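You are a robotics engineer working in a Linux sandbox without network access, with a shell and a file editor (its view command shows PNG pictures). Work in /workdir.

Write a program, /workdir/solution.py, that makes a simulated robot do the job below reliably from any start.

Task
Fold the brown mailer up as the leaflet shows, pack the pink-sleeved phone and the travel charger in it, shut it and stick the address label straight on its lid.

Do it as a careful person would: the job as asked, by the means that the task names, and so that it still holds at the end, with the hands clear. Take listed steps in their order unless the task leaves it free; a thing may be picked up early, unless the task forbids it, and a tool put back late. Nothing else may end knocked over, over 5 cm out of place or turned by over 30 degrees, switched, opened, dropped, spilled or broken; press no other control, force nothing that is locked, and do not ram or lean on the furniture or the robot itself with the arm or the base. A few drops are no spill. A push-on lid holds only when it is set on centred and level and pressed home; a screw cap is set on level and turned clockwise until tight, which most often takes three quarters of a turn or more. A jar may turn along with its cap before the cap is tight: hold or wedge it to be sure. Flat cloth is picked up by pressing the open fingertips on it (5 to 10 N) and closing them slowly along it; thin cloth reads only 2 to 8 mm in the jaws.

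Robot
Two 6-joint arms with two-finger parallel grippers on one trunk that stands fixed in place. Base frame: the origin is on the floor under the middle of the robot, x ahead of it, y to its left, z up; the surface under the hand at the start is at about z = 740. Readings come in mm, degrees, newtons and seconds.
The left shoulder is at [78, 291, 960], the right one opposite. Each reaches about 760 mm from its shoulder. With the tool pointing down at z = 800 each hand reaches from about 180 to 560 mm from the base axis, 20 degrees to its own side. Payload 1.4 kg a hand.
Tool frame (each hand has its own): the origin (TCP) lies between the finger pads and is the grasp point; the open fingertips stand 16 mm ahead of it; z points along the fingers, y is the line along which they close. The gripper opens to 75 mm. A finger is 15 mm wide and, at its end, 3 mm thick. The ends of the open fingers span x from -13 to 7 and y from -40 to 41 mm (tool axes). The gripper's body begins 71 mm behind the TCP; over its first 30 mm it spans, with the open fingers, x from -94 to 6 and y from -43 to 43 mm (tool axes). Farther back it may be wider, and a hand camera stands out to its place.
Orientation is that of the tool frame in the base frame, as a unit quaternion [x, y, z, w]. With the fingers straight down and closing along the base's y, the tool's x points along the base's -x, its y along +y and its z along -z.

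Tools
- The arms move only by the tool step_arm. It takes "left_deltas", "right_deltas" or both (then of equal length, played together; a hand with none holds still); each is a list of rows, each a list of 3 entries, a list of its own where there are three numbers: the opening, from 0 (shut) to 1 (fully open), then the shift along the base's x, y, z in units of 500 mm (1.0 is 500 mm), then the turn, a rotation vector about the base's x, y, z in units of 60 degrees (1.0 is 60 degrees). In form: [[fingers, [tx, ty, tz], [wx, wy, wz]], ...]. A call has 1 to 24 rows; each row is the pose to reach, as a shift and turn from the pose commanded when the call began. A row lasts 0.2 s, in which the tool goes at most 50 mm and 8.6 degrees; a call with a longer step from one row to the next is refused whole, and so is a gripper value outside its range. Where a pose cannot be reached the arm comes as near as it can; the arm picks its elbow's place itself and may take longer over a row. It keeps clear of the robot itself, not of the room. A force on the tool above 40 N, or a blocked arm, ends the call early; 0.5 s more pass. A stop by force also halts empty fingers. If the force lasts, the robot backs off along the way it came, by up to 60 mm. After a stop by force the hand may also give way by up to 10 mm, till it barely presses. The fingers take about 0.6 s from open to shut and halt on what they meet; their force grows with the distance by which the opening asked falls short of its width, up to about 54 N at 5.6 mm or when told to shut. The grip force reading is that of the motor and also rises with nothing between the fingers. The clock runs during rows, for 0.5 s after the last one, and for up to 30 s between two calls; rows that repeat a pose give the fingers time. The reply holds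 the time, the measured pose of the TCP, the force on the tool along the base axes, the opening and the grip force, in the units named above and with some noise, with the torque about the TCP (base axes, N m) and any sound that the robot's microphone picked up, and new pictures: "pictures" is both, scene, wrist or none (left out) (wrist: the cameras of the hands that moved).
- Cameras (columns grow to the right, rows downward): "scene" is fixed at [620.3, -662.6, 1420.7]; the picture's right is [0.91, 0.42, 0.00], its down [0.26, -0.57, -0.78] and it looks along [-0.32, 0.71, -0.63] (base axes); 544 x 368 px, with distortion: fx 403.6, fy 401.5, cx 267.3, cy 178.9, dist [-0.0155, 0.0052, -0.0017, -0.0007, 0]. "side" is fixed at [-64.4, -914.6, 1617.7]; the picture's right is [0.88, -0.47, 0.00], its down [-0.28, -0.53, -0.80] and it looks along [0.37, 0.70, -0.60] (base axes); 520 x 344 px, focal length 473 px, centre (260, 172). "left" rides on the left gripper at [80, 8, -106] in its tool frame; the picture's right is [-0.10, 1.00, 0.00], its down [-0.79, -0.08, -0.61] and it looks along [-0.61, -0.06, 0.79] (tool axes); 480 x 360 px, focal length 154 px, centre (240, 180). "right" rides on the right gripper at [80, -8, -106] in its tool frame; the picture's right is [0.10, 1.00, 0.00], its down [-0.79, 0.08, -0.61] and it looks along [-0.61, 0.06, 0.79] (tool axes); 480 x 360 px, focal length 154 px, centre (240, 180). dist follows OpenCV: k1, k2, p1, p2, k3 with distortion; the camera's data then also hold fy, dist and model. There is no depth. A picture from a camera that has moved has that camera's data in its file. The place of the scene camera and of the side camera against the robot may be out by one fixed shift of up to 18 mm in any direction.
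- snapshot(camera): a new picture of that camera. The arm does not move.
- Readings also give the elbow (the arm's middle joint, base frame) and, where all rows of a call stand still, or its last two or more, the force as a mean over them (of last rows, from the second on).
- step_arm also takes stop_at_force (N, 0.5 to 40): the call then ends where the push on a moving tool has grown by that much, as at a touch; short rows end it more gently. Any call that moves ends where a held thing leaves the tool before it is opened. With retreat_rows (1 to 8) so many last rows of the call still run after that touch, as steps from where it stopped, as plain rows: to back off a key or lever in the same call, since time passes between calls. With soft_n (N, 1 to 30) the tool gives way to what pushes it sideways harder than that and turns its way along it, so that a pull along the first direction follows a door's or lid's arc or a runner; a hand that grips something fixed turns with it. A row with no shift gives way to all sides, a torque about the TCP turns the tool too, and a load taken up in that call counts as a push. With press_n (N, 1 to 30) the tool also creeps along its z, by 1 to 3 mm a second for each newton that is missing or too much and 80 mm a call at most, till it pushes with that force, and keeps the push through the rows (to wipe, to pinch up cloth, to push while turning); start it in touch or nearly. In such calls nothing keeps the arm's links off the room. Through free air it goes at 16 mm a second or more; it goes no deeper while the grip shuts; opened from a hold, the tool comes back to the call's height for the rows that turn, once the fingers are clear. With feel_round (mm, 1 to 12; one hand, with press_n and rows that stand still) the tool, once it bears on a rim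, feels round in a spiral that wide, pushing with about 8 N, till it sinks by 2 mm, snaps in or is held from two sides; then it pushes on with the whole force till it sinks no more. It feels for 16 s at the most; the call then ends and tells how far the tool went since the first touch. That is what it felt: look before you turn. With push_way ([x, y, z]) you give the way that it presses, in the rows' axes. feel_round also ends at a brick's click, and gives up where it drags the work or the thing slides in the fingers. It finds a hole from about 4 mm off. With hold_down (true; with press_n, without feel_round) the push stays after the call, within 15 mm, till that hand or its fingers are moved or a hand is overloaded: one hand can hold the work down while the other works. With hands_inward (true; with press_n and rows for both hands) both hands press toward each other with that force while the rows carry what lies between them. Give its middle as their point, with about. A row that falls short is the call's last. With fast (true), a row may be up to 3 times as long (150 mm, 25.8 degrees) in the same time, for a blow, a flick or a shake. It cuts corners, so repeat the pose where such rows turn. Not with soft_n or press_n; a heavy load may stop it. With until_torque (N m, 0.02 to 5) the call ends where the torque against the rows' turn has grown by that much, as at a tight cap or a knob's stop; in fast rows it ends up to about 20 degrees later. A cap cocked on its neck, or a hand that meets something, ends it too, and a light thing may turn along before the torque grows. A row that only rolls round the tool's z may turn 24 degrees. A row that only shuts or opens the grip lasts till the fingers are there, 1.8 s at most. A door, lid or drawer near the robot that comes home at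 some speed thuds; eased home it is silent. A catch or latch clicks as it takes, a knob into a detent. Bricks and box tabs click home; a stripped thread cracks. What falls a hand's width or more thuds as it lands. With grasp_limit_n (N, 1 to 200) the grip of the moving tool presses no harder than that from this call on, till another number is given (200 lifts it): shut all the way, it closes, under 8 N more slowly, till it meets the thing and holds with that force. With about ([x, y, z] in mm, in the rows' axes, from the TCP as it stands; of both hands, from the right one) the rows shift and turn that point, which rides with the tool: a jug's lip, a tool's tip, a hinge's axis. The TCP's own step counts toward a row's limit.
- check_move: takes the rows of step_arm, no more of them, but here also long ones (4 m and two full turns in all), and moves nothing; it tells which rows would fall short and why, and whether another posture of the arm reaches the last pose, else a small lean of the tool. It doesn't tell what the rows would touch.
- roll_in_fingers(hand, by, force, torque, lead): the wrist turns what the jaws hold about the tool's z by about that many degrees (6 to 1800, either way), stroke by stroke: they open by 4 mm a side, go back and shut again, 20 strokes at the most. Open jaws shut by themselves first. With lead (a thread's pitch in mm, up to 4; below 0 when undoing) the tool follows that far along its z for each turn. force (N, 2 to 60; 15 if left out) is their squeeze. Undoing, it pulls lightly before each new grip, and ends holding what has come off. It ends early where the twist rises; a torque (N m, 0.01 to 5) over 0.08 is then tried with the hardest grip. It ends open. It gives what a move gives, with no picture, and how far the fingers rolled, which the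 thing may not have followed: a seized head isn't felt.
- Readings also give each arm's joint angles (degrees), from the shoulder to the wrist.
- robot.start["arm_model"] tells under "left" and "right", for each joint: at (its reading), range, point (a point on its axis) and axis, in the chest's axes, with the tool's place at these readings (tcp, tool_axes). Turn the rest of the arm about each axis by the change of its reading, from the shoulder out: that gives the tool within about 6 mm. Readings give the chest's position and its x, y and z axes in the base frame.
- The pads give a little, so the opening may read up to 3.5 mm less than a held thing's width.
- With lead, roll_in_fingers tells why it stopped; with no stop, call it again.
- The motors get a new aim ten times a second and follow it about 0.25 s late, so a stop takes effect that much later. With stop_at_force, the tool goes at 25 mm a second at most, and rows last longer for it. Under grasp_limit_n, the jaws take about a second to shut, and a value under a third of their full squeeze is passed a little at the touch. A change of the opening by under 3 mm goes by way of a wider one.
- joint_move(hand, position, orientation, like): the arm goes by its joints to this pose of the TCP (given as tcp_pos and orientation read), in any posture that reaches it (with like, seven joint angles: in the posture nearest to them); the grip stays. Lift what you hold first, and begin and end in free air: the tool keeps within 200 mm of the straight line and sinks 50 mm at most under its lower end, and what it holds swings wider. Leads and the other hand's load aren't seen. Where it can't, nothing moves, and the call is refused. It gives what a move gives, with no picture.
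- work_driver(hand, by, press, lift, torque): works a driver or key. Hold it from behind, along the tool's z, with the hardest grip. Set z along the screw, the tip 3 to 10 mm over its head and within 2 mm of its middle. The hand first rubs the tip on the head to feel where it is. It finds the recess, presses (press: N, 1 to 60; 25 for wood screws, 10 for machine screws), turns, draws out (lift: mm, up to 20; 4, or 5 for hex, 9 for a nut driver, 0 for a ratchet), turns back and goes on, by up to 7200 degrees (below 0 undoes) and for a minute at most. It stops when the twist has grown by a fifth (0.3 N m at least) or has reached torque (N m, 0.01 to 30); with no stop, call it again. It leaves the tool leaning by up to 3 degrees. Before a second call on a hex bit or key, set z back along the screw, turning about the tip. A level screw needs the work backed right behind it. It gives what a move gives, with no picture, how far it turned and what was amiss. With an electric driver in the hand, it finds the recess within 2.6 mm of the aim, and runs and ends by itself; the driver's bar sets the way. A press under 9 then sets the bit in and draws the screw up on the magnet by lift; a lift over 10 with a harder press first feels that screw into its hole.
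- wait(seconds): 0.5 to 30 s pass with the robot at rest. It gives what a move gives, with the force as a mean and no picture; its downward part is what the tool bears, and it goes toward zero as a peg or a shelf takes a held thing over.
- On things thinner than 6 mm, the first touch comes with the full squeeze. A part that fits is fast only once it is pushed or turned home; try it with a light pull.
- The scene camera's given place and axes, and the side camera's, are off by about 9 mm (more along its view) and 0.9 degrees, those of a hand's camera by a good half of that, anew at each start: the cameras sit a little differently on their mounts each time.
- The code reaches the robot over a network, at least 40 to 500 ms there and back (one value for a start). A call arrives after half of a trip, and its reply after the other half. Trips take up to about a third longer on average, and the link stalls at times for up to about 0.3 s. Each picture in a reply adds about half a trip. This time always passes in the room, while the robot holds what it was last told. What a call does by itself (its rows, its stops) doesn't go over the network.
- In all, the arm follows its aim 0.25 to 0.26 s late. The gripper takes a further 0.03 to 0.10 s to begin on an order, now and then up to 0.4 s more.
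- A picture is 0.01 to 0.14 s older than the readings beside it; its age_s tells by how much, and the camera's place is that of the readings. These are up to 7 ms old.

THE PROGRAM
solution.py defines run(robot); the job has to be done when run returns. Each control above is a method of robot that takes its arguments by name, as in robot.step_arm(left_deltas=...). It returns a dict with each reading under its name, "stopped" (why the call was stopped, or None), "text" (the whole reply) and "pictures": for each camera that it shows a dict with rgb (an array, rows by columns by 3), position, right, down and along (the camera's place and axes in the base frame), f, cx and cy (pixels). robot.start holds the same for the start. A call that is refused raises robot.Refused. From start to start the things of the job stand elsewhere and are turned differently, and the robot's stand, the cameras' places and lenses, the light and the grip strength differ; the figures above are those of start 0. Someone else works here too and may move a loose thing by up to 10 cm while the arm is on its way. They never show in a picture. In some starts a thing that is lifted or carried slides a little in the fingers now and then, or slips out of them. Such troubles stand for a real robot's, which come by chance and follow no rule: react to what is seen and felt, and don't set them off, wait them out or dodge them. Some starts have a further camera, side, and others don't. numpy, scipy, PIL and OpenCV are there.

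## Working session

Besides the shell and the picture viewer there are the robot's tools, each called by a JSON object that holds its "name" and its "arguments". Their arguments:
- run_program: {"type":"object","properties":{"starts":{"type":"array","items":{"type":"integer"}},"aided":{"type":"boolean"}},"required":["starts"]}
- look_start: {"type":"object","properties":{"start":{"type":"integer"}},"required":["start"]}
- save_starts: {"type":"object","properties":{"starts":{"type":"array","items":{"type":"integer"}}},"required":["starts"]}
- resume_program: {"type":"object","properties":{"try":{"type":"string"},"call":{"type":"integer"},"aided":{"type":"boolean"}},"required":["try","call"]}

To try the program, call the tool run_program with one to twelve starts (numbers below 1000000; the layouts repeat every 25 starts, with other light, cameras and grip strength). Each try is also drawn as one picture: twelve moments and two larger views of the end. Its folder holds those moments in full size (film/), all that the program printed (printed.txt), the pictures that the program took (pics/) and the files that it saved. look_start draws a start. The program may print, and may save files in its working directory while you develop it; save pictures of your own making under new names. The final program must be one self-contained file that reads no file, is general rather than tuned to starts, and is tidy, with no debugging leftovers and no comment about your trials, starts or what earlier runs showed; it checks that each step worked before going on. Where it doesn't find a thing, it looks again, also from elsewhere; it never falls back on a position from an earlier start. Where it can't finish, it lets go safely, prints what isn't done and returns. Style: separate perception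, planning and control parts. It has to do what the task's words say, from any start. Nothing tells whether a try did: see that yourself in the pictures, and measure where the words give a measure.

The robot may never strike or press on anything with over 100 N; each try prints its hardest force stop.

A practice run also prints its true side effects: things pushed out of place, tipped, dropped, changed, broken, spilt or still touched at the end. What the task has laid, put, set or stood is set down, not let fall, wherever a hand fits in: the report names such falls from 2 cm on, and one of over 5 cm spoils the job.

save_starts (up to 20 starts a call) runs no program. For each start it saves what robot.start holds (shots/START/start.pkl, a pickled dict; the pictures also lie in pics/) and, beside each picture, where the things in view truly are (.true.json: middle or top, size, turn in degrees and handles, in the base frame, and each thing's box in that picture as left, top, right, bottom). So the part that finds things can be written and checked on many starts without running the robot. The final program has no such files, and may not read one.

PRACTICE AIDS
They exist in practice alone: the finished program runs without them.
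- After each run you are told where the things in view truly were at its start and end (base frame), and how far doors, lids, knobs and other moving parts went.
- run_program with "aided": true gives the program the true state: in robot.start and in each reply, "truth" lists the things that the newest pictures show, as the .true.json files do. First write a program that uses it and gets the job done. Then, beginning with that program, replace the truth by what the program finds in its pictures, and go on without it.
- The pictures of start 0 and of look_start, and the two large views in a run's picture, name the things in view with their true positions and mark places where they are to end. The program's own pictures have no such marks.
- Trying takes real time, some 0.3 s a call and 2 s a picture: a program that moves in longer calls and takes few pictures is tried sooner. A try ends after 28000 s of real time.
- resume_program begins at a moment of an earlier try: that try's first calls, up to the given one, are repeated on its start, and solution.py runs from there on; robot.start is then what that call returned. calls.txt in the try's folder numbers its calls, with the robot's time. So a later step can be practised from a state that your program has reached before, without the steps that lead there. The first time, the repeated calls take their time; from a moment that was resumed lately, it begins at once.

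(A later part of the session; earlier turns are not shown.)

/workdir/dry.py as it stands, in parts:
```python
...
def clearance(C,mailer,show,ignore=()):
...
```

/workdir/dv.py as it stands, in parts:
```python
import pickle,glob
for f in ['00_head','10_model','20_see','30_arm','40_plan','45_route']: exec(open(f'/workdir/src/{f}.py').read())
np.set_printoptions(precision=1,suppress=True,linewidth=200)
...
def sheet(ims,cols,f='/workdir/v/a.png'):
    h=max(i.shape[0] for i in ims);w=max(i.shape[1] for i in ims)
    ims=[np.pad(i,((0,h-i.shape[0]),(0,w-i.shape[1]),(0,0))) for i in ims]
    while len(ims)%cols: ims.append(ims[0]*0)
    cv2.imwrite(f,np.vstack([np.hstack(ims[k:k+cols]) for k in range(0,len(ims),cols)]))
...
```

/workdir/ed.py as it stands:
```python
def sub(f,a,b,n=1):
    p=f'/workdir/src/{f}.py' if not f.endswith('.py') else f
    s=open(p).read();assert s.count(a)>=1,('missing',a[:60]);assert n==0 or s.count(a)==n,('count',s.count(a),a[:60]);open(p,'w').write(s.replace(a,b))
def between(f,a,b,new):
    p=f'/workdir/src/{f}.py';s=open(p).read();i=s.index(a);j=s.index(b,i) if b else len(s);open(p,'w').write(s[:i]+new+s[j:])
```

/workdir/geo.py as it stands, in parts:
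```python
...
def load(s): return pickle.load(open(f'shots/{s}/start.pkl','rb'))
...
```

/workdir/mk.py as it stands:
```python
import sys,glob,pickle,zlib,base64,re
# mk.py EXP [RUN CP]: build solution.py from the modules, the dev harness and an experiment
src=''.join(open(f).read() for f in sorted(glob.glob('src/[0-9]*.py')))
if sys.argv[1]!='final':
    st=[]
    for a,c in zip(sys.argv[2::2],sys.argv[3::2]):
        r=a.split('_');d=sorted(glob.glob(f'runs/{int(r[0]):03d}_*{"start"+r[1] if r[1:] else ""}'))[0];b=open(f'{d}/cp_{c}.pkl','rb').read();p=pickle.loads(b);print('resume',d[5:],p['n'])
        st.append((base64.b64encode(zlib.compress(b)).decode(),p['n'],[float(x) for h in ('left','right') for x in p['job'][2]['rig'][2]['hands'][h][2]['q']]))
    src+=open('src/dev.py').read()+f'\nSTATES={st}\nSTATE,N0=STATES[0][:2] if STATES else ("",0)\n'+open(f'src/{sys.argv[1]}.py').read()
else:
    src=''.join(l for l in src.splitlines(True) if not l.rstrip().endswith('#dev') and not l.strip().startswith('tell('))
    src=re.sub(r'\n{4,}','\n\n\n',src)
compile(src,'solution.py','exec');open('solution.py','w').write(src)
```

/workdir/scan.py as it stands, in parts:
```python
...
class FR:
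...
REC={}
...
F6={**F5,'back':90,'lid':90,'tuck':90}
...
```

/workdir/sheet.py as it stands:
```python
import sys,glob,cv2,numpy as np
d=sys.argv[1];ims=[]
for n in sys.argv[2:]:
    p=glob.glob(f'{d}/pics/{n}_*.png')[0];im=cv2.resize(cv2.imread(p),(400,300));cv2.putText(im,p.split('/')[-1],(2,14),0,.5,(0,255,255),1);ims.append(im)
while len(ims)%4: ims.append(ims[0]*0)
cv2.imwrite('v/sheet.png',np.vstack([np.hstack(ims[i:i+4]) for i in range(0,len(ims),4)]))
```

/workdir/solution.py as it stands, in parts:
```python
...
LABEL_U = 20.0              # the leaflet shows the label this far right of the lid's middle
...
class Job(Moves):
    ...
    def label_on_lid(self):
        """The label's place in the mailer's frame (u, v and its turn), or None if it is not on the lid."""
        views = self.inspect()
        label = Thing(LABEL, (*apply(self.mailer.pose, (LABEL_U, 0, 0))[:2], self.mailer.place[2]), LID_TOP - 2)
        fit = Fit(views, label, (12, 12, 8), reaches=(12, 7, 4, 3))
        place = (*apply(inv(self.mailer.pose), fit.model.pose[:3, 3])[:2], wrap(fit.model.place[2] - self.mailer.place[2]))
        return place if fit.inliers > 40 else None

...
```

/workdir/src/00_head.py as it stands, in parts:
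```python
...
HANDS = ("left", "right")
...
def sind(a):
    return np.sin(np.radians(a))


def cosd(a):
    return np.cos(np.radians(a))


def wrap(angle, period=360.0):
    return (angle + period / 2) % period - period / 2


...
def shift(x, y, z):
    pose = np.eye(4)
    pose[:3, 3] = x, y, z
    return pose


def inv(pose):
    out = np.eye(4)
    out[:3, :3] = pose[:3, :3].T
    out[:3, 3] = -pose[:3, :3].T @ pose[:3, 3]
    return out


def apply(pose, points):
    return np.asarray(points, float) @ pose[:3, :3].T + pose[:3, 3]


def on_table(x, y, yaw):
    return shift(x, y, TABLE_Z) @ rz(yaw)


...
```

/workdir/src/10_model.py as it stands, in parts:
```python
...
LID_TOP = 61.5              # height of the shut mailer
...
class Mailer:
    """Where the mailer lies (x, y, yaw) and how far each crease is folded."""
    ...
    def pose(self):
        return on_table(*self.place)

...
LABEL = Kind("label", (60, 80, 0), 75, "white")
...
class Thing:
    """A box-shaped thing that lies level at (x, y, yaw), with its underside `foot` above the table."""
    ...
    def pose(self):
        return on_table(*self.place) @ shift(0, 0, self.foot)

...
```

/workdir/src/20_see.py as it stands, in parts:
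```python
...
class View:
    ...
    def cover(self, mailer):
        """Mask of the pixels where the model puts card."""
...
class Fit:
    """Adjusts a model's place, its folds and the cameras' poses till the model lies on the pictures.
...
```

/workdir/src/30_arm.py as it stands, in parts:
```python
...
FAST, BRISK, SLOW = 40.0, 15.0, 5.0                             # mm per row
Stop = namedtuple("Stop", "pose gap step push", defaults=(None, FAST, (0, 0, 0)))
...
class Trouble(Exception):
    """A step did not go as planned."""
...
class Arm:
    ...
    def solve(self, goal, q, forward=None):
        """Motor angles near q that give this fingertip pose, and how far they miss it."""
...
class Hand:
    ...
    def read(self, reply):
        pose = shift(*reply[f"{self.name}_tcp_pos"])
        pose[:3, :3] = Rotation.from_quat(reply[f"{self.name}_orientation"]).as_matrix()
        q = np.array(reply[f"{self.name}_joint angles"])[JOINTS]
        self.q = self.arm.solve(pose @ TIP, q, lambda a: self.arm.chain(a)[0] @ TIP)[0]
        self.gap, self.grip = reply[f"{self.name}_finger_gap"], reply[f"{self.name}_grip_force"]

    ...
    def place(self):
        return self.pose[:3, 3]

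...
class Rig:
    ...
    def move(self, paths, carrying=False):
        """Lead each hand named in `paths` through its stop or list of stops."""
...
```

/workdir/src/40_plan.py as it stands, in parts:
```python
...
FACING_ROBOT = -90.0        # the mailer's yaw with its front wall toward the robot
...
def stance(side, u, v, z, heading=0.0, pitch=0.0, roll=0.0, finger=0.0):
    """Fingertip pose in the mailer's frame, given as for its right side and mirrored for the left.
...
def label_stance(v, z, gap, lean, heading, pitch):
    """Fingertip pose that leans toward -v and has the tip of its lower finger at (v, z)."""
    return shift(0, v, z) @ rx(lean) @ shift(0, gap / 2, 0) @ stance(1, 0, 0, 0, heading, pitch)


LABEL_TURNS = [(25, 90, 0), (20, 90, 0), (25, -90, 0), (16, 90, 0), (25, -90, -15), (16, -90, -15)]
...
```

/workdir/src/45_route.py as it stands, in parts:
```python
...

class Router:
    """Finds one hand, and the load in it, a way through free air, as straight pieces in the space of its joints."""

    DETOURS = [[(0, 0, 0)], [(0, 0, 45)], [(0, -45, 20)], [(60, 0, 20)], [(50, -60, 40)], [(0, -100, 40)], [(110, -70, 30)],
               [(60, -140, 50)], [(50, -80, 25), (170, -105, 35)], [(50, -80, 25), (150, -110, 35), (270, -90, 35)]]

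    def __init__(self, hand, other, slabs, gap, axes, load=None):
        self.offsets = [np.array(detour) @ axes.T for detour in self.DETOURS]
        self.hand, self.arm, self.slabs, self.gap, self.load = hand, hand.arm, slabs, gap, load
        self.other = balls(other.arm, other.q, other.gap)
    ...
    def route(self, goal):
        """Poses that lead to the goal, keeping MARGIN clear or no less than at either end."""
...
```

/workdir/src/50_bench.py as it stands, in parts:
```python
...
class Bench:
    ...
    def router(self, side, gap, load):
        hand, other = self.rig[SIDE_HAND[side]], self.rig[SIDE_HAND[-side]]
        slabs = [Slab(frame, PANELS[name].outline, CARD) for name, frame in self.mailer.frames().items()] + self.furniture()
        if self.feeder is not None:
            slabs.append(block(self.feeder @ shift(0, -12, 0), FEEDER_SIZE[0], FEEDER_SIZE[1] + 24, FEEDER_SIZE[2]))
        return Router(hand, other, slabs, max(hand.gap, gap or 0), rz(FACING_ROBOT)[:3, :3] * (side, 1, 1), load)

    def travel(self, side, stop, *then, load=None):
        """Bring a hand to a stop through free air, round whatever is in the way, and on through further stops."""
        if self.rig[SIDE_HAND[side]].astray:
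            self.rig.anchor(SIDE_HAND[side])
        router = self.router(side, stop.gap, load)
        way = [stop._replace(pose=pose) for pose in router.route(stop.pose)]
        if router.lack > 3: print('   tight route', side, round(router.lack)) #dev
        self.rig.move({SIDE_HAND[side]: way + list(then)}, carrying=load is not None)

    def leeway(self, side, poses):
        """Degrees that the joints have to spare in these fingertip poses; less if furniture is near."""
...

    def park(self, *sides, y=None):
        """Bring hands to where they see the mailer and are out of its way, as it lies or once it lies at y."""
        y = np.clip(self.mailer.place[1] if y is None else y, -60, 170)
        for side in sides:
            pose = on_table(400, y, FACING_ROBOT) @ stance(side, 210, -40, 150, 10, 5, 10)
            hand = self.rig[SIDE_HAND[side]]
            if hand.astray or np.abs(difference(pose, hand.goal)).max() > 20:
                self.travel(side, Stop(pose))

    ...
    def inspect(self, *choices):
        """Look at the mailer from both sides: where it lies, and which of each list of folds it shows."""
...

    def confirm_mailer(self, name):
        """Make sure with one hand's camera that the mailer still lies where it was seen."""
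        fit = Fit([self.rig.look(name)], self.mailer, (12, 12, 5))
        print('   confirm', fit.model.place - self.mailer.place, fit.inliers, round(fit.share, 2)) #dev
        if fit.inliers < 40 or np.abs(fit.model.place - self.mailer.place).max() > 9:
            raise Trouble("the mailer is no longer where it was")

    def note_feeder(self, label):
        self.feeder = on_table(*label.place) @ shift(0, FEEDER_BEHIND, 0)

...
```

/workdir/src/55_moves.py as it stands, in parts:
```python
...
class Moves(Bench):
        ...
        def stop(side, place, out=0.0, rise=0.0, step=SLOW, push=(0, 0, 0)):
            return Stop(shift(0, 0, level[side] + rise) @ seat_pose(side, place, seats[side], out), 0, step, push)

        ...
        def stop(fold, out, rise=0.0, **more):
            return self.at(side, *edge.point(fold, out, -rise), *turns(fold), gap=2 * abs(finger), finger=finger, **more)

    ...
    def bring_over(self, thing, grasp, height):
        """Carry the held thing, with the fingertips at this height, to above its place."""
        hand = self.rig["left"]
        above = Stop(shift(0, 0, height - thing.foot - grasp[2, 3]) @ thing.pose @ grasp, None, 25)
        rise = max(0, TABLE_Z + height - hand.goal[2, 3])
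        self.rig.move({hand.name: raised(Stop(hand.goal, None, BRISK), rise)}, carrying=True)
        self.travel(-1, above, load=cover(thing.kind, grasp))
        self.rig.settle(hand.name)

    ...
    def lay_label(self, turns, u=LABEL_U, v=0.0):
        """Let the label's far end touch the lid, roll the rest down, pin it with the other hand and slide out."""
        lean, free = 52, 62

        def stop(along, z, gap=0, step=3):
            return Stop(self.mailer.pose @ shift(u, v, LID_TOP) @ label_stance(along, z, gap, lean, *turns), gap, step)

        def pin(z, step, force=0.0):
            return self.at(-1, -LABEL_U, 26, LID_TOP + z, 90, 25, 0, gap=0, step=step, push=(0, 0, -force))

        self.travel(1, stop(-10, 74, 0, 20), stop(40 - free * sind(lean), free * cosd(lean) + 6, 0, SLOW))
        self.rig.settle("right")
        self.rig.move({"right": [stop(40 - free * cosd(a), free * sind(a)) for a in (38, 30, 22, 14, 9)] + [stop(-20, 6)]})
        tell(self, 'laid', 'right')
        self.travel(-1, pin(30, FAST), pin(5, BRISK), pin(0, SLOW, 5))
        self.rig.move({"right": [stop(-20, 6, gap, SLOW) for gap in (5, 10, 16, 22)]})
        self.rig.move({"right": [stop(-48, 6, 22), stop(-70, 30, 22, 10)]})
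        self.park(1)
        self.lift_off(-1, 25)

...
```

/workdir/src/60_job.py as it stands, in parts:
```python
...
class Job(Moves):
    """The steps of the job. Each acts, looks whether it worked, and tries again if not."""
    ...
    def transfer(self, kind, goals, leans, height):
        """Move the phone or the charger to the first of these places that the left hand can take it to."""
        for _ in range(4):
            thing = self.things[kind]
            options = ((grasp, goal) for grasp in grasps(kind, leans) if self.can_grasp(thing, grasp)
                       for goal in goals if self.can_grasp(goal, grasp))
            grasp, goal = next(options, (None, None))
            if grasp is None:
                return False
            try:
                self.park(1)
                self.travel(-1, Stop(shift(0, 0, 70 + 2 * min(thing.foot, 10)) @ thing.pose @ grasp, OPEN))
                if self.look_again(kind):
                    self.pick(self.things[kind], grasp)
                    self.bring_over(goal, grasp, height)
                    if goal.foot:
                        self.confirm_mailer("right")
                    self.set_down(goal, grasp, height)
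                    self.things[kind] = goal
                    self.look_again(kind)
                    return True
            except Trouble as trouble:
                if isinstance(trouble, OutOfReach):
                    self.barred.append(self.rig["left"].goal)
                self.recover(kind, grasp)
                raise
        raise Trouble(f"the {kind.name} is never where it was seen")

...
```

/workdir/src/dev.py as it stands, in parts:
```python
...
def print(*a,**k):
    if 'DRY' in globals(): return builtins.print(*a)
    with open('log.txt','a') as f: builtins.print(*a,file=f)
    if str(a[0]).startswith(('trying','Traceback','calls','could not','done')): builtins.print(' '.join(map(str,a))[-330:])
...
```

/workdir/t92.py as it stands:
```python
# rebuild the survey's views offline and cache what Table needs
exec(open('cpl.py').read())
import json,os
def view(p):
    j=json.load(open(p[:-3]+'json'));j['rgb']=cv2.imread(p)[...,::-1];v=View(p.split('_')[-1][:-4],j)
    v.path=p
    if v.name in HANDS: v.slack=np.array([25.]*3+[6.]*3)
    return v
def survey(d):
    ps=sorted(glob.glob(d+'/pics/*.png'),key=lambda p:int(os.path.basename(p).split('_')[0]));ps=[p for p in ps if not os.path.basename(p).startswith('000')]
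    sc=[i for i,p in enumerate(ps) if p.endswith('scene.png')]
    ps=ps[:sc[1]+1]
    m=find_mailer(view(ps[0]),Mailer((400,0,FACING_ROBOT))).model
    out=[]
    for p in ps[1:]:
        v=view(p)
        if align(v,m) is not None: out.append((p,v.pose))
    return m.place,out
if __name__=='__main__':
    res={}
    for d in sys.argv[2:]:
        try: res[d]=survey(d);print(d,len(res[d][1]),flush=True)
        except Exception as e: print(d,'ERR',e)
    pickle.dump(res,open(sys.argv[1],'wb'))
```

```bash
cd /workdir && grep -n "confirm_mailer" src/[0-9]*.py && python3 - <<'EOF'
from ed import *
sub('45_route','''class Router:
''','''HELD_LABEL = np.array([(x, 0, z) for x in (-20, 0, 20) for z in (30, 54)], float), np.full(6, 16.0)     # likewise


class Router:
''')
sub('50_bench','def travel(self, side, stop, *then, load=None):','def travel(self, side, stop, *then, load=None, carrying=False):')
sub('50_bench','way + list(then)}, carrying=load is not None)','way + list(then)}, carrying=carrying)')
sub('55_moves','load=cover(thing.kind, grasp))','load=cover(thing.kind, grasp), carrying=True)')
sub('50_bench','def park(self, *sides, y=None):','def park(self, *sides, y=None, load=None):')
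sub('50_bench','self.travel(side, Stop(pose))','self.travel(side, Stop(pose), load=load)')
sub('50_bench','''    def confirm_mailer(self, name):
        """Make sure with one hand's camera that the mailer still lies where it was seen."""
''','''    def mailer_in_place(self, name):
        """Whether one hand's camera shows the mailer still lying where it was seen."""
''')
sub('50_bench','''        if fit.inliers < 40 or np.abs(fit.model.place - self.mailer.place).max() > 9:
            raise Trouble("the mailer is no longer where it was")
''','''        return fit.inliers >= 40 and np.abs(fit.model.place - self.mailer.place).max() <= 9
''')
sub('60_job','''                    if goal.foot:
                        self.confirm_mailer("right")
''','''                    if goal.foot and not self.mailer_in_place("right"):
                        raise Trouble("the mailer is no longer where it was")
''')
sub('55_moves','''        self.travel(1, stop(-10, 74, 0, 20), stop(40 - free * sind(lean), free * cosd(lean) + 6, 0, SLOW))
''','''        self.travel(1, stop(-10, 80, 0, 20), load=HELD_LABEL)
        if not self.mailer_in_place("left"):
            self.park(1, load=HELD_LABEL)
            self.inspect()
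            self.travel(1, stop(-10, 80, 0, 20), load=HELD_LABEL)
        self.rig.move({"right": stop(40 - free * sind(lean), free * cosd(lean) + 6, 0, SLOW)})
''')
EOF
cat > t97.py <<'EOF'
exec(open('scan.py').read())
import json,re
labs={}
for n in range(25):
    for f in glob.glob(f'shots/{n}/pics/*.true.json'):
        t=json.load(open(f));t=t if isinstance(t,list) else t.get('things',t)
        for x in (t if isinstance(t,list) else [dict(v,name=k) for k,v in t.items()]):
            if x['name']=='address label': labs[n]=(*x['centre'][:2],x['yaw'])
def worst(job,goal,load):
    H=job.rig['right'];R=job.router(1,0,load);C=job.router(1,0,HELD_LABEL);q=H.plan;w=99;m=99;n=0
    for P in R.route(goal):
        q,_=H.arm.solve(P,q);w=min(w,C.clearance(q));m=min(m,np.abs(q-H.arm.limits).min());n+=1
    return f'{w:4.0f} (m{m:.0f} n{n})'
for n,p in sorted(labs.items()):
    job=JOB=Job(FR);job.mailer=Mailer((404,20,-90),F6);lab=Thing(LABEL,p);job.note_feeder(lab)
    REC.update(margin=(99,),stand=(99,),feeder=(99,),lack=0,rows=0,calls=0);job.park(-1,1)
    reach=lambda turns:job.leeway(1, [lab.pose @ label_stance(v, z, 50, *turns) for v, z in ((-58, 40), (-41, -9), (0, 85))])
    turns=next((t for t in LABEL_TURNS if reach(t) > 10), max(LABEL_TURNS, key=reach))
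    if turns[1]<0: job.mailer.place[2]=-63
    job.travel(1,Stop(lab.pose@label_stance(0,85,0,*turns),0));job.rig['right'].gap=0
    g=lambda z:job.mailer.pose @ shift(20, 0, LID_TOP) @ label_stance(-10, z, 0, 52, *turns[1:])
    a,b=worst(job,g(74),None),worst(job,g(80),HELD_LABEL)
    job.travel(1,Stop(g(80),0));P=on_table(400,20,FACING_ROBOT)@stance(1,210,-40,150,10,5,10);c=worst(job,P,HELD_LABEL);job.park(1);e=worst(job,g(80),HELD_LABEL)
    print(n,np.array(p),turns,'old',a,'new',b,'park',c,'back',e)
EOF
python3 t97.py
```

```text
src/50_bench.py:134:    def confirm_mailer(self, name):
src/60_job.py:108:                        self.confirm_mailer("right")
0 [ 313. -327.  -85.] (25, 90, 0) old   23 (m30 n10) new   23 (m30 n10) park   24 (m32 n8) back   27 (m35 n8)
1 [ 301. -481.  -80.] (25, -90, 0) old   -4 (m21 n14) new   31 (m21 n18) park   27 (m21 n14) back   27 (m21 n14)
2 [ 326. -352.  -87.] (25, 90, 0) old   24 (m29 n10) new   24 (m29 n10) park   24 (m32 n8) back   27 (m35 n8)
3 [ 386. -332. -116.] (25, 90, 0) old   20 (m44 n10) new   20 (m44 n10) park   24 (m32 n8) back   27 (m35 n8)
4 [ 412. -398. -125.] (25, 90, 0) old   18 (m44 n12) new   19 (m44 n12) park   24 (m32 n8) back   27 (m35 n8)
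5 [ 438. -289.  -64.] (25, -90, 0) old   -1 (m21 n9) new   28 (m21 n12) park   27 (m21 n14) back   27 (m21 n14)
6 [ 435. -446.  -85.] (25, -90, 0) old    5 (m21 n13) new   20 (m21 n15) park   27 (m21 n14) back   27 (m21 n14)
7 [ 248. -292.  -61.] (16, -90, -15) old  -16 (m26 n10) new   29 (m17 n14) park   20 (m26 n13) back   19 (m26 n13)
8 [ 467. -341.  -82.] (25, 90, 0) old   13 (m26 n10) new   20 (m26 n12) park   24 (m32 n8) back   27 (m35 n8)
9 [ 356. -334.  -77.] (25, 90, 0) old   20 (m18 n10) new   21 (m18 n10) park   24 (m32 n8) back   27 (m35 n8)
10 [ 356. -456.  -62.] (25, -90, 0) old   -2 (m21 n13) new   31 (m21 n17) park   27 (m21 n14) back   27 (m21 n14)
11 [ 438. -191. -117.] (25, 90, 0) old   11 (m44 n6) new   22 (m44 n8) park   13 (m30 n10) back   20 (m30 n10)
12 [ 352. -476. -102.] (25, 90, 0) old   17 (m17 n14) new   18 (m17 n14) park   24 (m32 n8) back   27 (m35 n8)
13 [ 387. -311.  -65.] (25, -90, 0) old   -4 (m21 n9) new   23 (m21 n11) park   27 (m21 n14) back   27 (m21 n14)
14 [ 322. -439.  -91.] (25, -90, 0) old    2 (m21 n13) new   24 (m21 n15) park   27 (m21 n14) back   27 (m21 n14)
15 [ 362. -275. -114.] (25, 90, 0) old   21 (m44 n8) new   21 (m44 n8) park   14 (m30 n10) back   22 (m30 n10)
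16 [ 341. -324.  -98.] (25, 90, 0) old   22 (m38 n10) new   22 (m38 n10) park   24 (m32 n8) back   27 (m35 n8)
17 [ 330. -287.  -82.] (25, 90, 0) old   23 (m35 n9) new   23 (m35 n9) park   24 (m32 n8) back   27 (m35 n8)
18 [ 402. -392. -121.] (25, 90, 0) old   19 (m44 n11) new   20 (m44 n11) park   24 (m32 n8) back   27 (m35 n8)
19 [ 294. -356.  -89.] (20, 90, 0) old   21 (m27 n11) new   21 (m27 n11) park   24 (m32 n8) back   27 (m35 n8)
20 [ 415. -405.  -89.] (25, 90, 0) old   15 (m19 n12) new   20 (m19 n14) park   24 (m32 n8) back   27 (m35 n8)
21 [ 329. -454.  -59.] (25, -90, 0) old   -4 (m21 n13) new   31 (m21 n17) park   27 (m21 n14) back   27 (m21 n14)
22 [ 275. -352. -103.] (20, 90, 0) old   22 (m33 n11) new   22 (m33 n11) park   24 (m32 n8) back   27 (m35 n8)
23 [ 348. -296.  -84.] (25, 90, 0) old   22 (m36 n9) new   22 (m36 n9) park   24 (m32 n8) back   27 (m35 n8)
24 [ 308. -375. -118.] (25, 90, 0) old   24 (m38 n11) new   25 (m38 n11) park   24 (m32 n8) back   27 (m35 n8)
```

```bash
cd /workdir; cat > t98.py <<'EOF'
__name__='x'
exec(open('t92.py').read())
np.set_printoptions(precision=1)
def test(d,ns,place):
    m=Mailer(place,F6);vs=[]
    for n in ns:
        v=view(n if isinstance(n,str) else glob.glob(f'{d}/pics/{n}_*.png')[0]);Fit([v],m,(0,0,0),reaches=(24,16,10,6,4,3,3));v.slack=np.array([1.2]*3+[.3]*3);vs.append(v)
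    out=[]
    for u in (20,55,-15):
        label = Thing(LABEL, (*apply(m.pose, (u, 0, 0))[:2], m.place[2]), LID_TOP - 2)
        fit = Fit(vs, label, (12, 12, 8), reaches=(12, 7, 4, 3))
        out.append(f"{np.array((*apply(inv(m.pose), fit.model.pose[:3, 3])[:2], wrap(fit.model.place[2] - m.place[2])))} {fit.inliers} {fit.share:.2f}")
    print(d[5:],' | '.join(out))
d='runs/098_start14007'
test(d,(643,644),(412,22,-63));test(d,(671,672),(399,64,-57));test(d,(712,713),(399,64,-57))
for s,p in ((4022,(402,26,-89)),(17021,(415,23,-66)),(18001,(404,24,-63)),(20018,(392,19,-89))):
    d=f'runs/098_start{s}';test(d,[sorted(glob.glob(f'{d}/pics/*_{h}.png'))[-1] for h in HANDS],p)
EOF
python3 t98.py; sed -n '/    def scoop/,/    def raise_back/p' src/55_moves.py
```

```text
098_start14007 [20.  0.  0.] 0 0.00 | [55.  0.  0.] 0 0.00 | [-15.  -0.   0.] 0 0.00
098_start14007 [20.3 -1.8 -0.4] 5 0.56 | [70.6  2.2 -4.1] 77 0.92 | [-15.   0.   0.] 0 0.00
098_start14007 [22.6  0.9  0. ] 6 0.67 | [72.5 -0.7 -3.2] 60 0.71 | [-15.   0.   0.] 0 0.00
098_start4022 [19.8 -0.6  0.6] 149 0.93 | [21.1 -1.   0.9] 146 0.91 | [18.4 -1.2  0.3] 149 0.93
098_start17021 [25.4 -0.9 -1.2] 155 0.97 | [26.  -1.2 -1. ] 156 0.97 | [-2.3 -0.9  0.4] 43 0.78
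098_start18001 [19.9 -0.3 -0.3] 122 0.76 | [22.2 -0.6  0.2] 140 0.88 | [20.4 -0.7  0.3] 140 0.88
098_start20018 [16.5  2.1 -0.8] 141 0.88 | [17.7  1.8 -0.8] 143 0.89 | [15.8  1.6 -0.8] 140 0.88
    def scoop(self, side, edge, angle, push, lift, turns, finger):
        """Lift a flat flap by pressing a finger's pad against its edge; it stays part of the way up."""
        hand = self.rig[SIDE_HAND[side]]

        def stop(fold, out, rise=0.0, **more):
            return self.at(side, *edge.point(fold, out, -rise), *turns(fold), gap=2 * abs(finger), finger=finger, **more)

        def bearing(fold, share, step):
            return stop(fold, -0.5, -0.5, step=step, push=edge.force(fold, push, lift * share))

        self.travel(side, stop(0, 7, 50), stop(0, 7, 6, step=BRISK))
        self.rig.settle(hand.name)
        self.rig.move({hand.name: stop(0, 7, -0.5, step=3, push=(0, 0, -3))})
        self.rig.move({hand.name: [stop(0, -0.5, -0.5, step=2.5, push=edge.force(0, 3, -2.5)),
                                   stop(0, -0.5, -0.5, step=4, push=edge.force(0, push, -2.5))]})
        tell(self, 'edge', hand.name)
        self.rig.move({hand.name: [bearing(a, min(1, a / 8), 4) for a in np.linspace(1, angle, 24)]})
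        tell(self, 'lifted', hand.name)
        self.slips = self.slips + 1 if hand.lag > 15 else 0
        if self.slips:
            self.lift_off(side, 30)
            raise Trouble("the finger did not stay on the flap's edge")
        rest = rest_angle(angle)
        self.rig.move({hand.name: [bearing(a, (a - rest) / (angle - rest), BRISK) for a in sweep(angle, rest)]
                       + [stop(rest, 0, step=BRISK), stop(rest, 15, step=BRISK)]})

    def crank(self, side, wall, angle):
        """Take a raised ear between the fingers and turn its wall up by it."""
        name, sense = SIDE_HAND[side], 1 if wall == "back" else -1
        ear, lean = (wall + "_ear", 1), 40
        x, first = (-20, -14) if wall == "back" else (30, 14)
        rim, grip = Swing(ear, x, 52, ear), Swing(ear, x, 38, wall, {ear: 90 - lean})
        axis, v = np.array([sind(lean), 0, cosd(lean)]), grip.point(0)[1]

        def stop(point, gap, fold=0, step=SLOW, push=(0, 0, 0)):
            turns = turns_of(rx(sense * fold) @ ry(lean) @ rx(first))
            return self.at(side, *point, *turns, gap=gap, finger=max(gap, CARD) / 2, step=step, push=push)

        self.rig.move({name: [stop((158, v, 30), 24, step=FAST), stop((155, v, 6), 24, step=BRISK), stop((139, v, 6), 24)]
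                       + [stop(rim.point(a) - depth * axis, 24, push=rim.force(a, 0.5, lift))
                          for a, depth, lift in ((22, 11, 0.5), (35, 12, 1.2), (48, 14, 1.2))]})
        tell(self, 'in', name)
        self.rig.move({name: [stop(grip.point(0), 0)] * 2})
        tell(self, 'pinch', name)
        self.rig.move({name: [stop(grip.point(a), 0, a, 8) for a in sweep(0, angle, 6)]})
        tell(self, 'crank', name)
        rest = rest_angle(angle)
        self.rig.move({name: [stop(grip.point(a), 0, a, BRISK) for a in sweep(angle, rest)]
                       + [stop(grip.point(rest), 24, rest, 3), stop(grip.point(rest, 25, 12), 24, rest, 10)]})

    def flatten(self, side, wall, fold):
        """Press back down the ear by which a wall was raised."""
        ear, sense = (wall + "_ear", 1), 1 if wall == "back" else -1
        spot = Swing(ear, -sense * 14, 42, ear, {wall: fold})

        def stop(fold, above, push=0.0, step=BRISK):
            return self.at(side, *spot.point(fold, 0, -CARD - above), 0, 10, 15, gap=0, step=step, push=(0, 0, -push))

        self.rig.move({SIDE_HAND[side]: [stop(30, 25, step=FAST), stop(26, 0), stop(12, 0, 1.5, SLOW), stop(-3, 0, 3, SLOW),
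                                         stop(-3, 0, 3), stop(10, 10), stop(10, 50, step=FAST)]})

    def push_round(self, side, contact, start, end, force, limit, inward=0.0):
        """Push a raised flap on round its crease with the shut fingers, then let it spring back.

        contact(angle) gives the edge that the fingers reach past, by how much, and the hand's turns.
        The force follows what the flap needs, up to the limit. Returns the angle reached.
        """
        hand = self.rig[SIDE_HAND[side]]

        def stop(fold, push=0.0, step=10):
            edge, depth, turns = contact(fold)
            frame, point = edge.frame(fold), edge.behind(fold, turns, depth)
            way, axis = frame[:3, 2], -stance(1, 0, 0, 0, *turns)[:3, 2]
            grip = -inward * max(0, way @ axis) * unit(axis - way * (way @ axis))
            return self.at(side, *point, *turns, gap=0, step=step, push=push * (way + grip))

        grid = np.arange(start - 10, 186.0)
        track = np.array([stop(a).pose[:3, 3] for a in grid])
        aim = reached = start
        for _ in range(20):
            last, aim = aim, min(end, max(aim, reached + (18 if reached < 100 else 12)))
            self.rig.move({hand.name: [stop(a, force * min(1, (a - start) / (8 + 0.8 * start)))
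                                       for a in sweep(last, aim, 7)[1 if aim > last else 0:]]})
            gaps = np.linalg.norm(track - hand.place, axis=1)
            reached = grid[gaps.argmin()]
            lag = (hand.goal[:3, 3] - hand.place) @ unit(stop(aim, 1).push)
            tell(self, 'round %.0f/%.0f ff %.1f lag %.0f' % (reached, aim, force, lag), hand.name)
            if gaps.min() > 22 or lag < -22:
                raise Trouble("the finger left its way round the crease")
            if reached >= end - 3 or (force >= limit and (aim - reached > 6 or aim == last)):
                break
            force = min(limit, force * (1 + np.clip((aim - reached) / 40, -0.2, 0.4 if reached > 130 else 0.2)))
        rest = rest_angle(reached)
        self.rig.move({hand.name: [stop(a, force * max(0, (a - rest) / (reached - rest)) ** 2, BRISK)
                                   for a in sweep(reached, rest - 8)]})
        return reached

    def tip_up(self, side, wall, angle, rest):
        """Start the flat front or back wall on its way by one of its ears."""
        ear = (wall + "_ear", 1)
        edge = Swing(ear, 24 if wall == "front" else -24, 52, ear)
        if self.mailer.folds[ear[0], side] < 12:
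            self.scoop(side, edge, 36, 7, 1.3, lambda a: (0, 5, 8), 22)
        self.crank(side, wall, angle)
        self.flatten(side, wall, rest)
        self.mailer.folds.update({wall: rest, (ear[0], side): 0})

    def raise_front(self, side):
        """Fold the front wall so far over that it springs back upright, while the other hand holds the base."""
        name, folds = SIDE_HAND[side], self.mailer.folds
        edge, turns = Swing("front", -48, WALL, "front"), (90, 35, -25)

        def behind(fold, depth, clear=0.0, step=8, push=0.0):
            return self.at(side, *edge.behind(fold, turns, depth, clear), *turns, gap=0, step=step, push=(0, push, 0))

        self.hold(-side, 70, 25, 25, (90, 35, -5))
        if folds["front"] < 9:
            self.tip_up(side, "front", 42, 15)
        self.travel(side, self.at(side, 48, -135, 60, *turns, gap=0))
        if folds["front"] < 22:
            u, v, z = edge.behind(13, turns, 10)
            self.rig.move({name: [self.at(side, u, v - 10, z, *turns, step=BRISK), behind(13, 10, 0, SLOW, 2)]})
            self.push_round(side, lambda a: (edge, 10, turns), 13, 52, 4.3, 5, 1.5)
            folds["front"] = 24
        start = folds["front"] - 2
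        self.rig.move({name: [behind(start, 10, 8), behind(start, 18, 6), behind(start, 18)]})
        self.push_round(side, lambda a: (edge, np.interp(a, (70, 110), (18, 8)), turns), start, 161, 5, 16, 1.0)
        folds.update({"front": 86, ("front_ear", -1): -30, ("front_ear", 1): -30})
        self.lift_off(side)
        self.park(side)
        self.lift_off(-side)

    def raise_back(self, side):
```

```bash
cd /workdir && python3 - <<'EOF'
from ed import *
sub('60_job','''        label = Thing(LABEL, (*apply(self.mailer.pose, (LABEL_U, 0, 0))[:2], self.mailer.place[2]), LID_TOP - 2)
        fit = Fit(views, label, (12, 12, 8), reaches=(12, 7, 4, 3))
''','''        guesses = [Thing(LABEL, (*apply(self.mailer.pose, (LABEL_U + off, 0, 0))[:2], self.mailer.place[2]), LID_TOP - 2)
                   for off in (0, 35, -35)]
        fit = max((Fit(views, guess, (12, 12, 8), reaches=(12, 7, 4, 3)) for guess in guesses), key=lambda fit: fit.inliers)
''')
EOF
python3 mk.py final; awk 'length>130' solution.py; ls runs/098_start21003/pics/*.png | xargs -n1 basename | sort -n | sed -n '25,80p' | tr '\n' ' '; grep -n "slips" src/[0-9]*.py; sed -n '/    def hold(/,/    def scoop/p;/    def roll_side/,/    def lock_side/p' src/55_moves.py | grep -v "^$" | head -130
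```

```text
079_left.png 095_left.png 111_left.png 112_right.png 164_left.png 165_right.png 174_left.png 175_right.png 237_left.png 238_right.png 246_left.png 247_right.png 259_left.png 260_right.png 273_left.png 274_right.png 286_left.png 287_right.png 299_left.png 300_right.png 309_left.png 310_right.png 334_left.png 335_right.png 360_left.png 361_right.png 387_left.png 388_right.png 410_left.png 411_right.png 444_left.png 445_right.png 470_left.png 471_right.png 488_left.png 489_right.png 492_left.png 506_right.png 511_left.png 515_left.png 516_right.png 519_left.png 533_right.png 538_left.png 541_left.png 542_right.png 550_left.png 551_right.png 565_left.png 566_right.png 581_left.png 582_right.png 607_left.png 608_right.png 611_right.png 614_right.png src/50_bench.py:13:        self.slips = 0          # how often in a row a finger has come off a flap's edge
src/55_moves.py:72:        self.slips = self.slips + 1 if hand.lag > 15 else 0
src/55_moves.py:73:        if self.slips:
src/55_moves.py:339:                self.scoop(side, rim, 46, 4.4 + min(self.slips, 2), 1.3, lambda a: (0, 12 + a / 4, 8), 22)
    def hold(self, side, u, v, force, turns, z=CARD):
        """Press the mailer down with the shut fingers."""
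        self.travel(side, self.at(side, u, v, max(90, z + 30), *turns, gap=0), self.at(side, u, v, z + 7, *turns, step=BRISK),
                    self.at(side, u, v, z, *turns, step=SLOW, push=(0, 0, -force)))
    def lift_off(self, side, height=90.0):
        hand = self.rig[SIDE_HAND[side]]
        here = hand.pose
        self.rig.move({hand.name: [Stop(here, None, BRISK), Stop(shift(0, 0, height) @ here, None, BRISK)]})
    def shove(self, cage, places):
        """Lead the flat blank through these places between the shut fingertips of both hands."""
        seats, level = dict(zip(SIDE_HAND, cage)), dict.fromkeys(SIDE_HAND, 0.0)
        places = [places[0]] + [p for a, b in zip(places, places[1:])
                                for p in np.linspace(a, b, int(np.linalg.norm((b - a) * (1, 1, 3.2)) / 8) + 2)[1:]]
        def stop(side, place, out=0.0, rise=0.0, step=SLOW, push=(0, 0, 0)):
            return Stop(shift(0, 0, level[side] + rise) @ seat_pose(side, place, seats[side], out), 0, step, push)
        def caging(side, place, before):
            tip, last, other = (seat_pose(s, p, seats[s])[:3, 3] for s, p in ((side, place), (side, before), (-side, place)))
            way = unit(tip - last)
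            return stop(side, place, step=30, push=1.5 * unit(other - tip) + (1.2 + 0.6 * max(0, way[0])) * way - (0, 0, 2))
        def both(stops):
            self.rig.move({name: stops(side) for side, name in SIDE_HAND.items()})
        for side in seats:
            self.travel(side, stop(side, places[0], 12, 60, FAST), stop(side, places[0], 12, 7, BRISK))
        self.rig.settle(*HANDS)
        both(lambda side: stop(side, places[0], 12, 0, 3, (0, 0, -2)))
        tell(self, 'down', *HANDS)
        level.update({side: np.clip(self.rig[name].place[2] - TABLE_Z, -4, 0) for side, name in SIDE_HAND.items()})
        both(lambda side: caging(side, places[0], places[0])._replace(step=3))
        tell(self, 'caged', *HANDS)
        both(lambda side: [caging(side, place, before) for before, place in zip(places, places[1:])])
        self.mailer.place = np.array([*places[-1][:2], wrap(places[-1][2])])
        tell(self, 'slid', *HANDS)
        for _ in range(2):
            lagging = [hand for hand in self.rig.hands.values() if hand.lag > 7]
            if lagging:
                self.rig.move({hand.name: Stop(hand.goal, 0, SLOW, hand.push + (hand.force - hand.push) * (0.4, 0.4, 0))
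                               for hand in lagging})
                tell(self, 'more', *HANDS)
        both(lambda side: [stop(side, places[-1], 6), stop(side, places[-1], 8, 50, BRISK)])
    def scoop(self, side, edge, angle, push, lift, turns, finger):
    def roll_side(self, side):
        """Raise a side flap and roll its inner panel over the ears, till the wall stands between the fingers."""
        name, pitch, roll, x = SIDE_HAND[side], 28, 30, 25
        folds = [self.mailer.folds[crease, side] for crease in SIDE_CREASES]
        edge, turns = Swing(("inner", 1), x, INNER + 2.5, ("outer", 1)), (0, pitch, roll)
        def under(fold, push=0.0, step=10, depth=None, clear=0.0):
            gap, depth = np.interp(fold, (25, 80), (0, OPEN)), depth or np.interp(fold, (20, 80), (20, 24))
            return self.at(side, *edge.behind(fold, turns, depth, clear), *turns, gap=gap, finger=-gap / 2, step=step,
                           push=edge.force(fold, push * np.interp(fold, (20, 70), (0.8, 0)), push))
        def over(total, push, inward=0.0):
            spot = inner_spot(x, np.interp(total, (90, 120), (38, 45)), side_folds(total))
            leans = np.interp(total, (90, 185), (pitch, 24)), np.interp(total, (140, 185), (roll, roll + 3))
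            return self.at(side, *spot.point(90, 0, 1), 0, *leans, gap=OPEN, finger=-OPEN / 2 - 1.5, step=8,
                           push=spot.force(90, 0, push) - (inward, 0, 0))
        def behind_outer(fold, push=0.0, step=8, clear=0.0):
            crest, gap = Swing(("outer", 1), x, WALL, ("outer", 1)), np.interp(fold, (55, 90), (OPEN, 52))
            return self.at(side, *crest.behind(fold, turns, 18, clear - FINGER), *turns, gap=gap, finger=gap / 2, step=step,
                           push=crest.force(fold, 0, push))
        def astride(folds, inward, down):
            total, tip = sum(folds), inner_spot(x, 45, folds).point(folds[0])
            lean = np.interp(total, (185, 225, 255), (roll + 3, 0, -3))
            gap = min(OPEN, span_to_wall(tip, folds[0], lean) + np.interp(total, (185, 225), (8, 0)))
            return self.at(side, *tip, 0, np.interp(total, (185, 215), (24, 18)), lean, gap=gap, finger=-gap / 2, step=6,
                           push=(-inward, 0, -down))
        self.hold(-side, 48, -22, 25 if folds[0] < 35 else 15, (90, 27, -3))
        if folds[2] > 20:
            first = max(25, folds[0] - 6)
            self.travel(side, backed(behind_outer(first, 0, FAST, 4), 45), behind_outer(first, 0, BRISK, 4))
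            self.rig.move({name: [behind_outer(a, np.interp(a, (50, 90), (1.2, 2.6))) for a in sweep(first + 6, 90)]})
            tell(self, 'again', name)
            if self.rig[name].lag > 14:
                raise Trouble("the side wall does not come up")
            self.rig.move({name: astride((90, *folds[1:]), 1.6, 0.8)})
            tell(self, 'astride', name)
        else:
            rim = Swing(("inner", 1), 3, INNER, ("outer", 1))
            if folds[0] < 10:
                self.scoop(side, rim, 46, 4.4 + min(self.slips, 2), 1.3, lambda a: (0, 12 + a / 4, 8), 22)
            rest = rest_angle(40)
            self.travel(side, raised(under(rest - 3, 0, FAST, -5, 12), 15), under(rest - 3, 0, BRISK, clear=8), under(rest - 3))
            self.rig.move({name: [under(a, 1.3 * min(1, (a - rest) / 12)) for a in sweep(rest, 84, 8)]})
            tell(self, 'up', name)
            self.rig.move({name: [over(t, 1.5, 0.2) for t in (95, 110, 125)]})
            tell(self, 'over', name)
            self.rig.move({name: [over(t, 1.6, 0.4) for t in (140, 155, 170, 185)]})
            tell(self, 'level', name)
        holder = self.rig[SIDE_HAND[-side]]
        self.rig.move({holder.name: Stop(holder.goal, None, BRISK, (0, 0, -5))})
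        totals = [total for total in (195, 205, 215, 225, 235, 245, 252) if total > 90 + sum(folds[1:])]
        self.rig.move({name: [astride(side_folds(t), 0.5, np.interp(t, (195, 225, 252), (1.8, 1.2, 0))) for t in totals]})
        tell(self, 'near', name)
        if self.rig[name].lag > 22 or self.rig[name].gap > 42:
            raise Trouble("the side wall does not stand between the fingers")
    def lock_side(self, side):
```

```bash
cd /workdir && python3 sheet.py runs/098_start21003 247 260 274 287 300 310 246 335; grep -n "" runs/098_start21003/calls.txt | sed -n '218,275p' | cut -d: -f2 | tr '\n' ';';  sed -n '/    def fold_ear/,/    def roll_side/p' src/55_moves.py
```

```text
218 404.0 s step_arm;219 406.6 s step_arm;220 410.0 s step_arm;221 411.1 s wait;222 411.2 s snapshot;223 411.4 s snapshot;224 415.6 s step_arm;225 416.8 s step_arm;226 418.9 s step_arm;227 423.2 s step_arm;228 428.4 s step_arm;229 430.8 s step_arm;230 434.2 s step_arm;231 436.8 s step_arm;232 440.2 s step_arm;233 441.3 s wait;234 441.4 s snapshot;235 441.6 s snapshot;236 446.7 s step_arm;237 449.7 s step_arm;238 451.9 s step_arm;239 456.0 s step_arm;240 460.8 s step_arm;241 463.2 s step_arm;242 466.0 s step_arm;243 468.8 s step_arm;244 472.6 s step_arm;245 473.8 s wait;246 473.9 s snapshot;247 474.1 s snapshot;248 478.9 s step_arm;249 480.4 s step_arm;250 482.4 s step_arm;251 486.6 s step_arm;252 491.5 s step_arm;253 494.0 s step_arm;254 496.9 s step_arm;255 499.8 s step_arm;256 503.5 s step_arm;257 504.6 s wait;258 504.8 s snapshot;259 504.9 s snapshot;260 506.1 s step_arm;261 510.2 s step_arm;262 511.8 s step_arm;263 513.4 s step_arm;264 515.8 s step_arm;265 520.0 s step_arm;266 521.1 s wait;267 521.2 s snapshot;268 521.4 s snapshot;269 527.1 s step_arm;270 532.5 s step_arm;271 534.4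 s step_arm;272 536.3 s step_arm;273 537.2 s step_arm;274 539.2 s step_arm;275 541.9 s step_arm;    def fold_ear(self, side, wall, angle=168):
        """Push an ear round with the shut fingers, so far that it springs back to a right angle."""
        ear, folds = (wall + "_ear", 1), {wall: 89}
        start = self.mailer.folds[ear[0], side]
        edge, depth = (Swing(ear, 46, 39, ear, folds), 20) if wall == "front" else (Swing(ear, -42, 42, ear, folds), 18)

        def stop(fold, push=0.0, step=10, depth=depth, clear=0.0):
            turns = ((90, np.interp(fold, (60, 120), (25, 33)), 0) if wall == "front"
                     else (-30, 45, np.interp(fold, (60, 120), (48, 25))))
            return self.at(side, *edge.behind(fold, turns, depth, clear), *turns, gap=0, step=step,
                           push=edge.force(fold, 0, push))

        name = SIDE_HAND[side]
        self.clamp(-side, wall)
        first = max(start - 14, -48 if wall == "front" else -36)
        self.travel(side, stop(first, 0, FAST, -50, 3), stop(first, 0, BRISK, clear=3))
        tell(self, 'behind', name)
        self.rig.move({name: [stop(a, 1.4) for a in sweep(start, angle)]})
        tell(self, 'ear', name)
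        rest = rest_angle(angle)
        self.rig.move({name: [stop(a, 0, BRISK) for a in sweep(angle, rest - 10, 15)] + [raised(stop(rest - 10, 0, FAST), 45)]})
        self.mailer.folds[ear[0], side] = rest
        self.park(side)
        self.let_go(-side, 34 if wall == "front" else 60)

    def clamp(self, side, wall, force=8.0):
        """Hold the front wall, or the back wall with the lid above it, upright and press the mailer down."""
        name = SIDE_HAND[side]
        grip, lean, gap = ((Swing("front", -72, WALL - 11, wall), 38, 34) if wall == "front"
                           else (Swing("tuck", 68, TUCK - 14, wall), 52, OPEN))

        def stop(fold, rise, gap, step, push=0.0):
            return raised(self.at(side, *grip.point(fold, 0, -CARD / 2), 90, lean, 0, gap=gap, step=step,
                                  push=(0, 0, -push)), rise)

        fold = self.mailer.folds[wall]
        self.travel(side, backed(stop(fold, 10, gap, FAST), 40), stop(fold, 0, gap, BRISK))
        self.rig.move({name: [stop(89, 0, 12, SLOW)] + [stop(89, 0, 0, SLOW)] * 2})
        self.rig.move({name: stop(89, 0, 0, SLOW, force)})
        tell(self, 'clamped', name)

    def let_go(self, side, gap=50, rise=0.0):
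        hand = self.rig[SIDE_HAND[side]]
        here = Stop(hand.pose, None, BRISK)
        self.rig.move({hand.name: [here] + [here._replace(gap=gap)] * 3 + [raised(here, rise) if rise else backed(here, 40)]})

    def roll_side(self, side):
```

View /workdir/v/sheet.png

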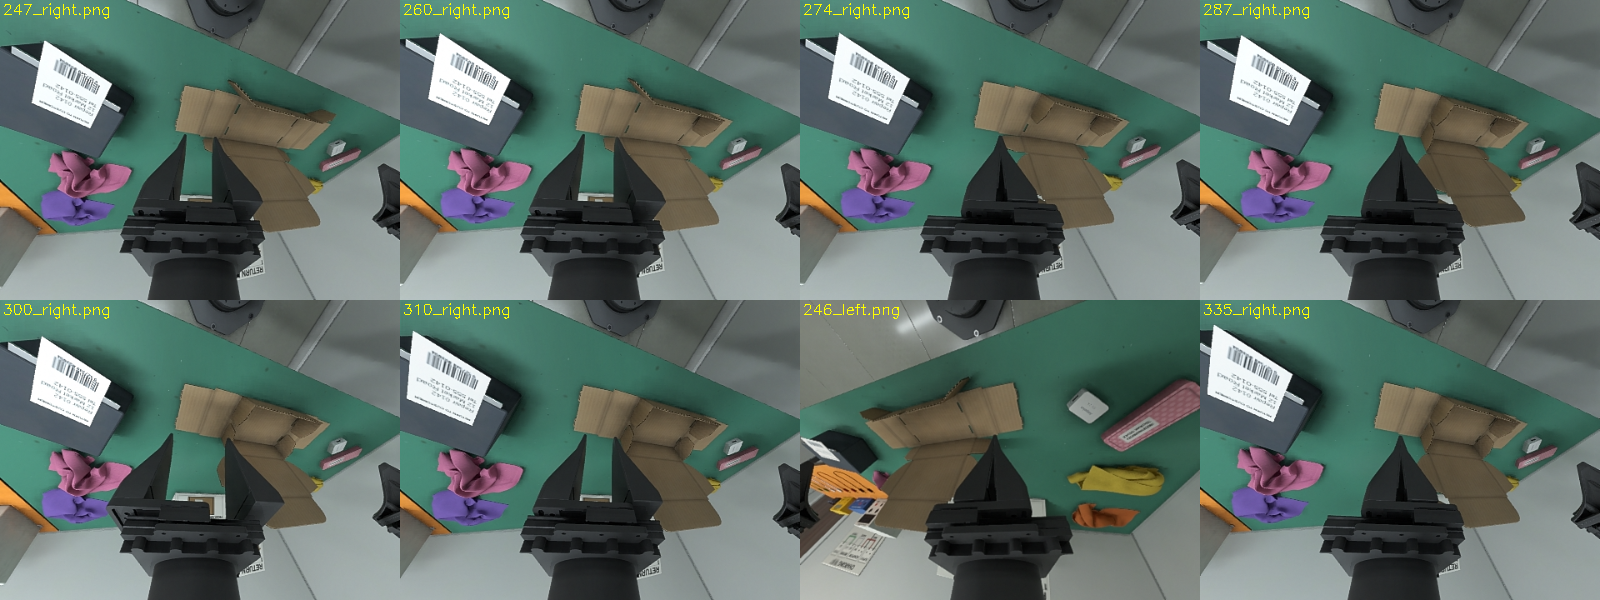

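```bash
cd /workdir && python3 - <<'EOF'
import cv2,numpy as np
ims=[cv2.resize(cv2.imread(f'runs/098_start21003/pics/{n}_left.png')[60:210,70:270],None,fx=2.4,fy=2.4,interpolation=cv2.INTER_CUBIC) for n in (309,334,360,387,410,444)]
cv2.imwrite('v/sheet.png',np.vstack([np.hstack(ims[:3]),np.hstack(ims[3:])]))
EOF
grep -h "lifted" runs/08[5-9]_*/log.txt runs/09[0-3]_*/log.txt | cut -c1-170 | awk 'NR%6==0' | head -30; sed -n '/^def tell(/,/^def /p' src/dev.py
```

```text
lifted r[117.2 -83.3 30.9] e[1.4 -2.5 -2.3] F[-6.6 0.4 -1.6] g45 | 398,15,741 -81 t0 rfe=32
lifted l[-152.7 -7.7 87.7] e[9.2 -3.4 -2.1] F[1.8 -0.5 -0.5] g44 | lwt=12 liw=11 low=38
lifted r[118.3 -83.9 29.9] e[2.4 -3.2 -3.3] F[-6.5 0.1 -1.9] g44 | rfe=30
lifted r[119.8 80. 29. ] e[3.9 -0.2 -4.2] F[-6.5 -0.4 -1.2] g45 | rbe=28
lifted r[152.7 -7.3 87.8] e[-9.2 -3. -2. ] F[-1.8 -0.4 -0.3] g44 | riw=10 rwt=12 row=39
lifted r[119.5 77.3 30. ] e[3.6 -3. -3.2] F[-6.5 0.1 -2.1] g44 | rbe=30
lifted r[149.6 -6.5 90.2] e[-12.2 -2.3 0.3] F[-2. 0.3 -0.9] g44 | riw=11 rwt=12 row=41
lifted r[118.8 78.6 29.2] e[2.9 -1.6 -4. ] F[-6.4 -0.1 -1.8] g45 | rbe=30
lifted r[149.8 -6.4 91.3] e[-12. -2.2 1.4] F[-2.2 0.7 -1.9] g44 | rwt=11 row=41 riw=10
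lifted r[115.4 77.2 34.5] e[-0.5 -3. 1.3] F[-6.7 0.6 -3. ] g45 | rbe=38
lifted r[152. -7.8 87. ] e[-9.8 -3.6 -2.9] F[-1.6 -0.5 0.1] g44 | rwt=12 riw=11 row=39
def tell(job,tag,*names,pic=None):
    r=job.rig.robot;r.tag=tag
    if QUIET and tag not in QUIET: return
    r.all=bool(pic)
    if pic: [r.snapshot(camera=c) for c in pic.split()]
    B=inv(job.mailer.pose);s=tag
    for h in names:
        H=job.rig[h];s+=f' {h[0]}{apply(B,H.place)} e{B[:3,:3]@(H.place-H.goal[:3,3])} F{B[:3,:3]@H.force} g{H.gap:.0f}'
    x=''
    for sd in ('left','right'):
        o,p,q=[r.truth.get(f'brown mailer {sd} {n}',{}).get('now',0) for n in ('outer wall','wall top','inner wall')]
        if o+p+q>230 and names and names[0]==sd and tag in ('squeezed','light','eased','open','p5','p18'): x+=' TAB u%.2f z%.2f'%(98.2+58.1*cosd(o)+6.8*cosd(o+p)+59*cosd(o+p+q),1.5+58.1*sind(o)+6.8*sind(o+p)+59*sind(o+p+q))
    print(' '.join(s.replace('[ ','[').split()),'|',r.angles()+x)
    r.log[-1]['tips']={h:(job.rig[h].pose,job.rig[h].gap) for h in HANDS}
NAMES={'front':'front wall','back':'back wall','lid':'lid','tuck':'tuck flap'}
for sd,w in SIDE_HAND.items(): NAMES.update({('front_ear',sd):w+' front ear',('back_ear',sd):w+' back ear',('wing',sd):w+' lid wing',('outer',sd):w+' outer wall',('top',sd):w+' wall top',('inner',sd):w+' inner wall'})
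def tell_fit(job,fit):
```

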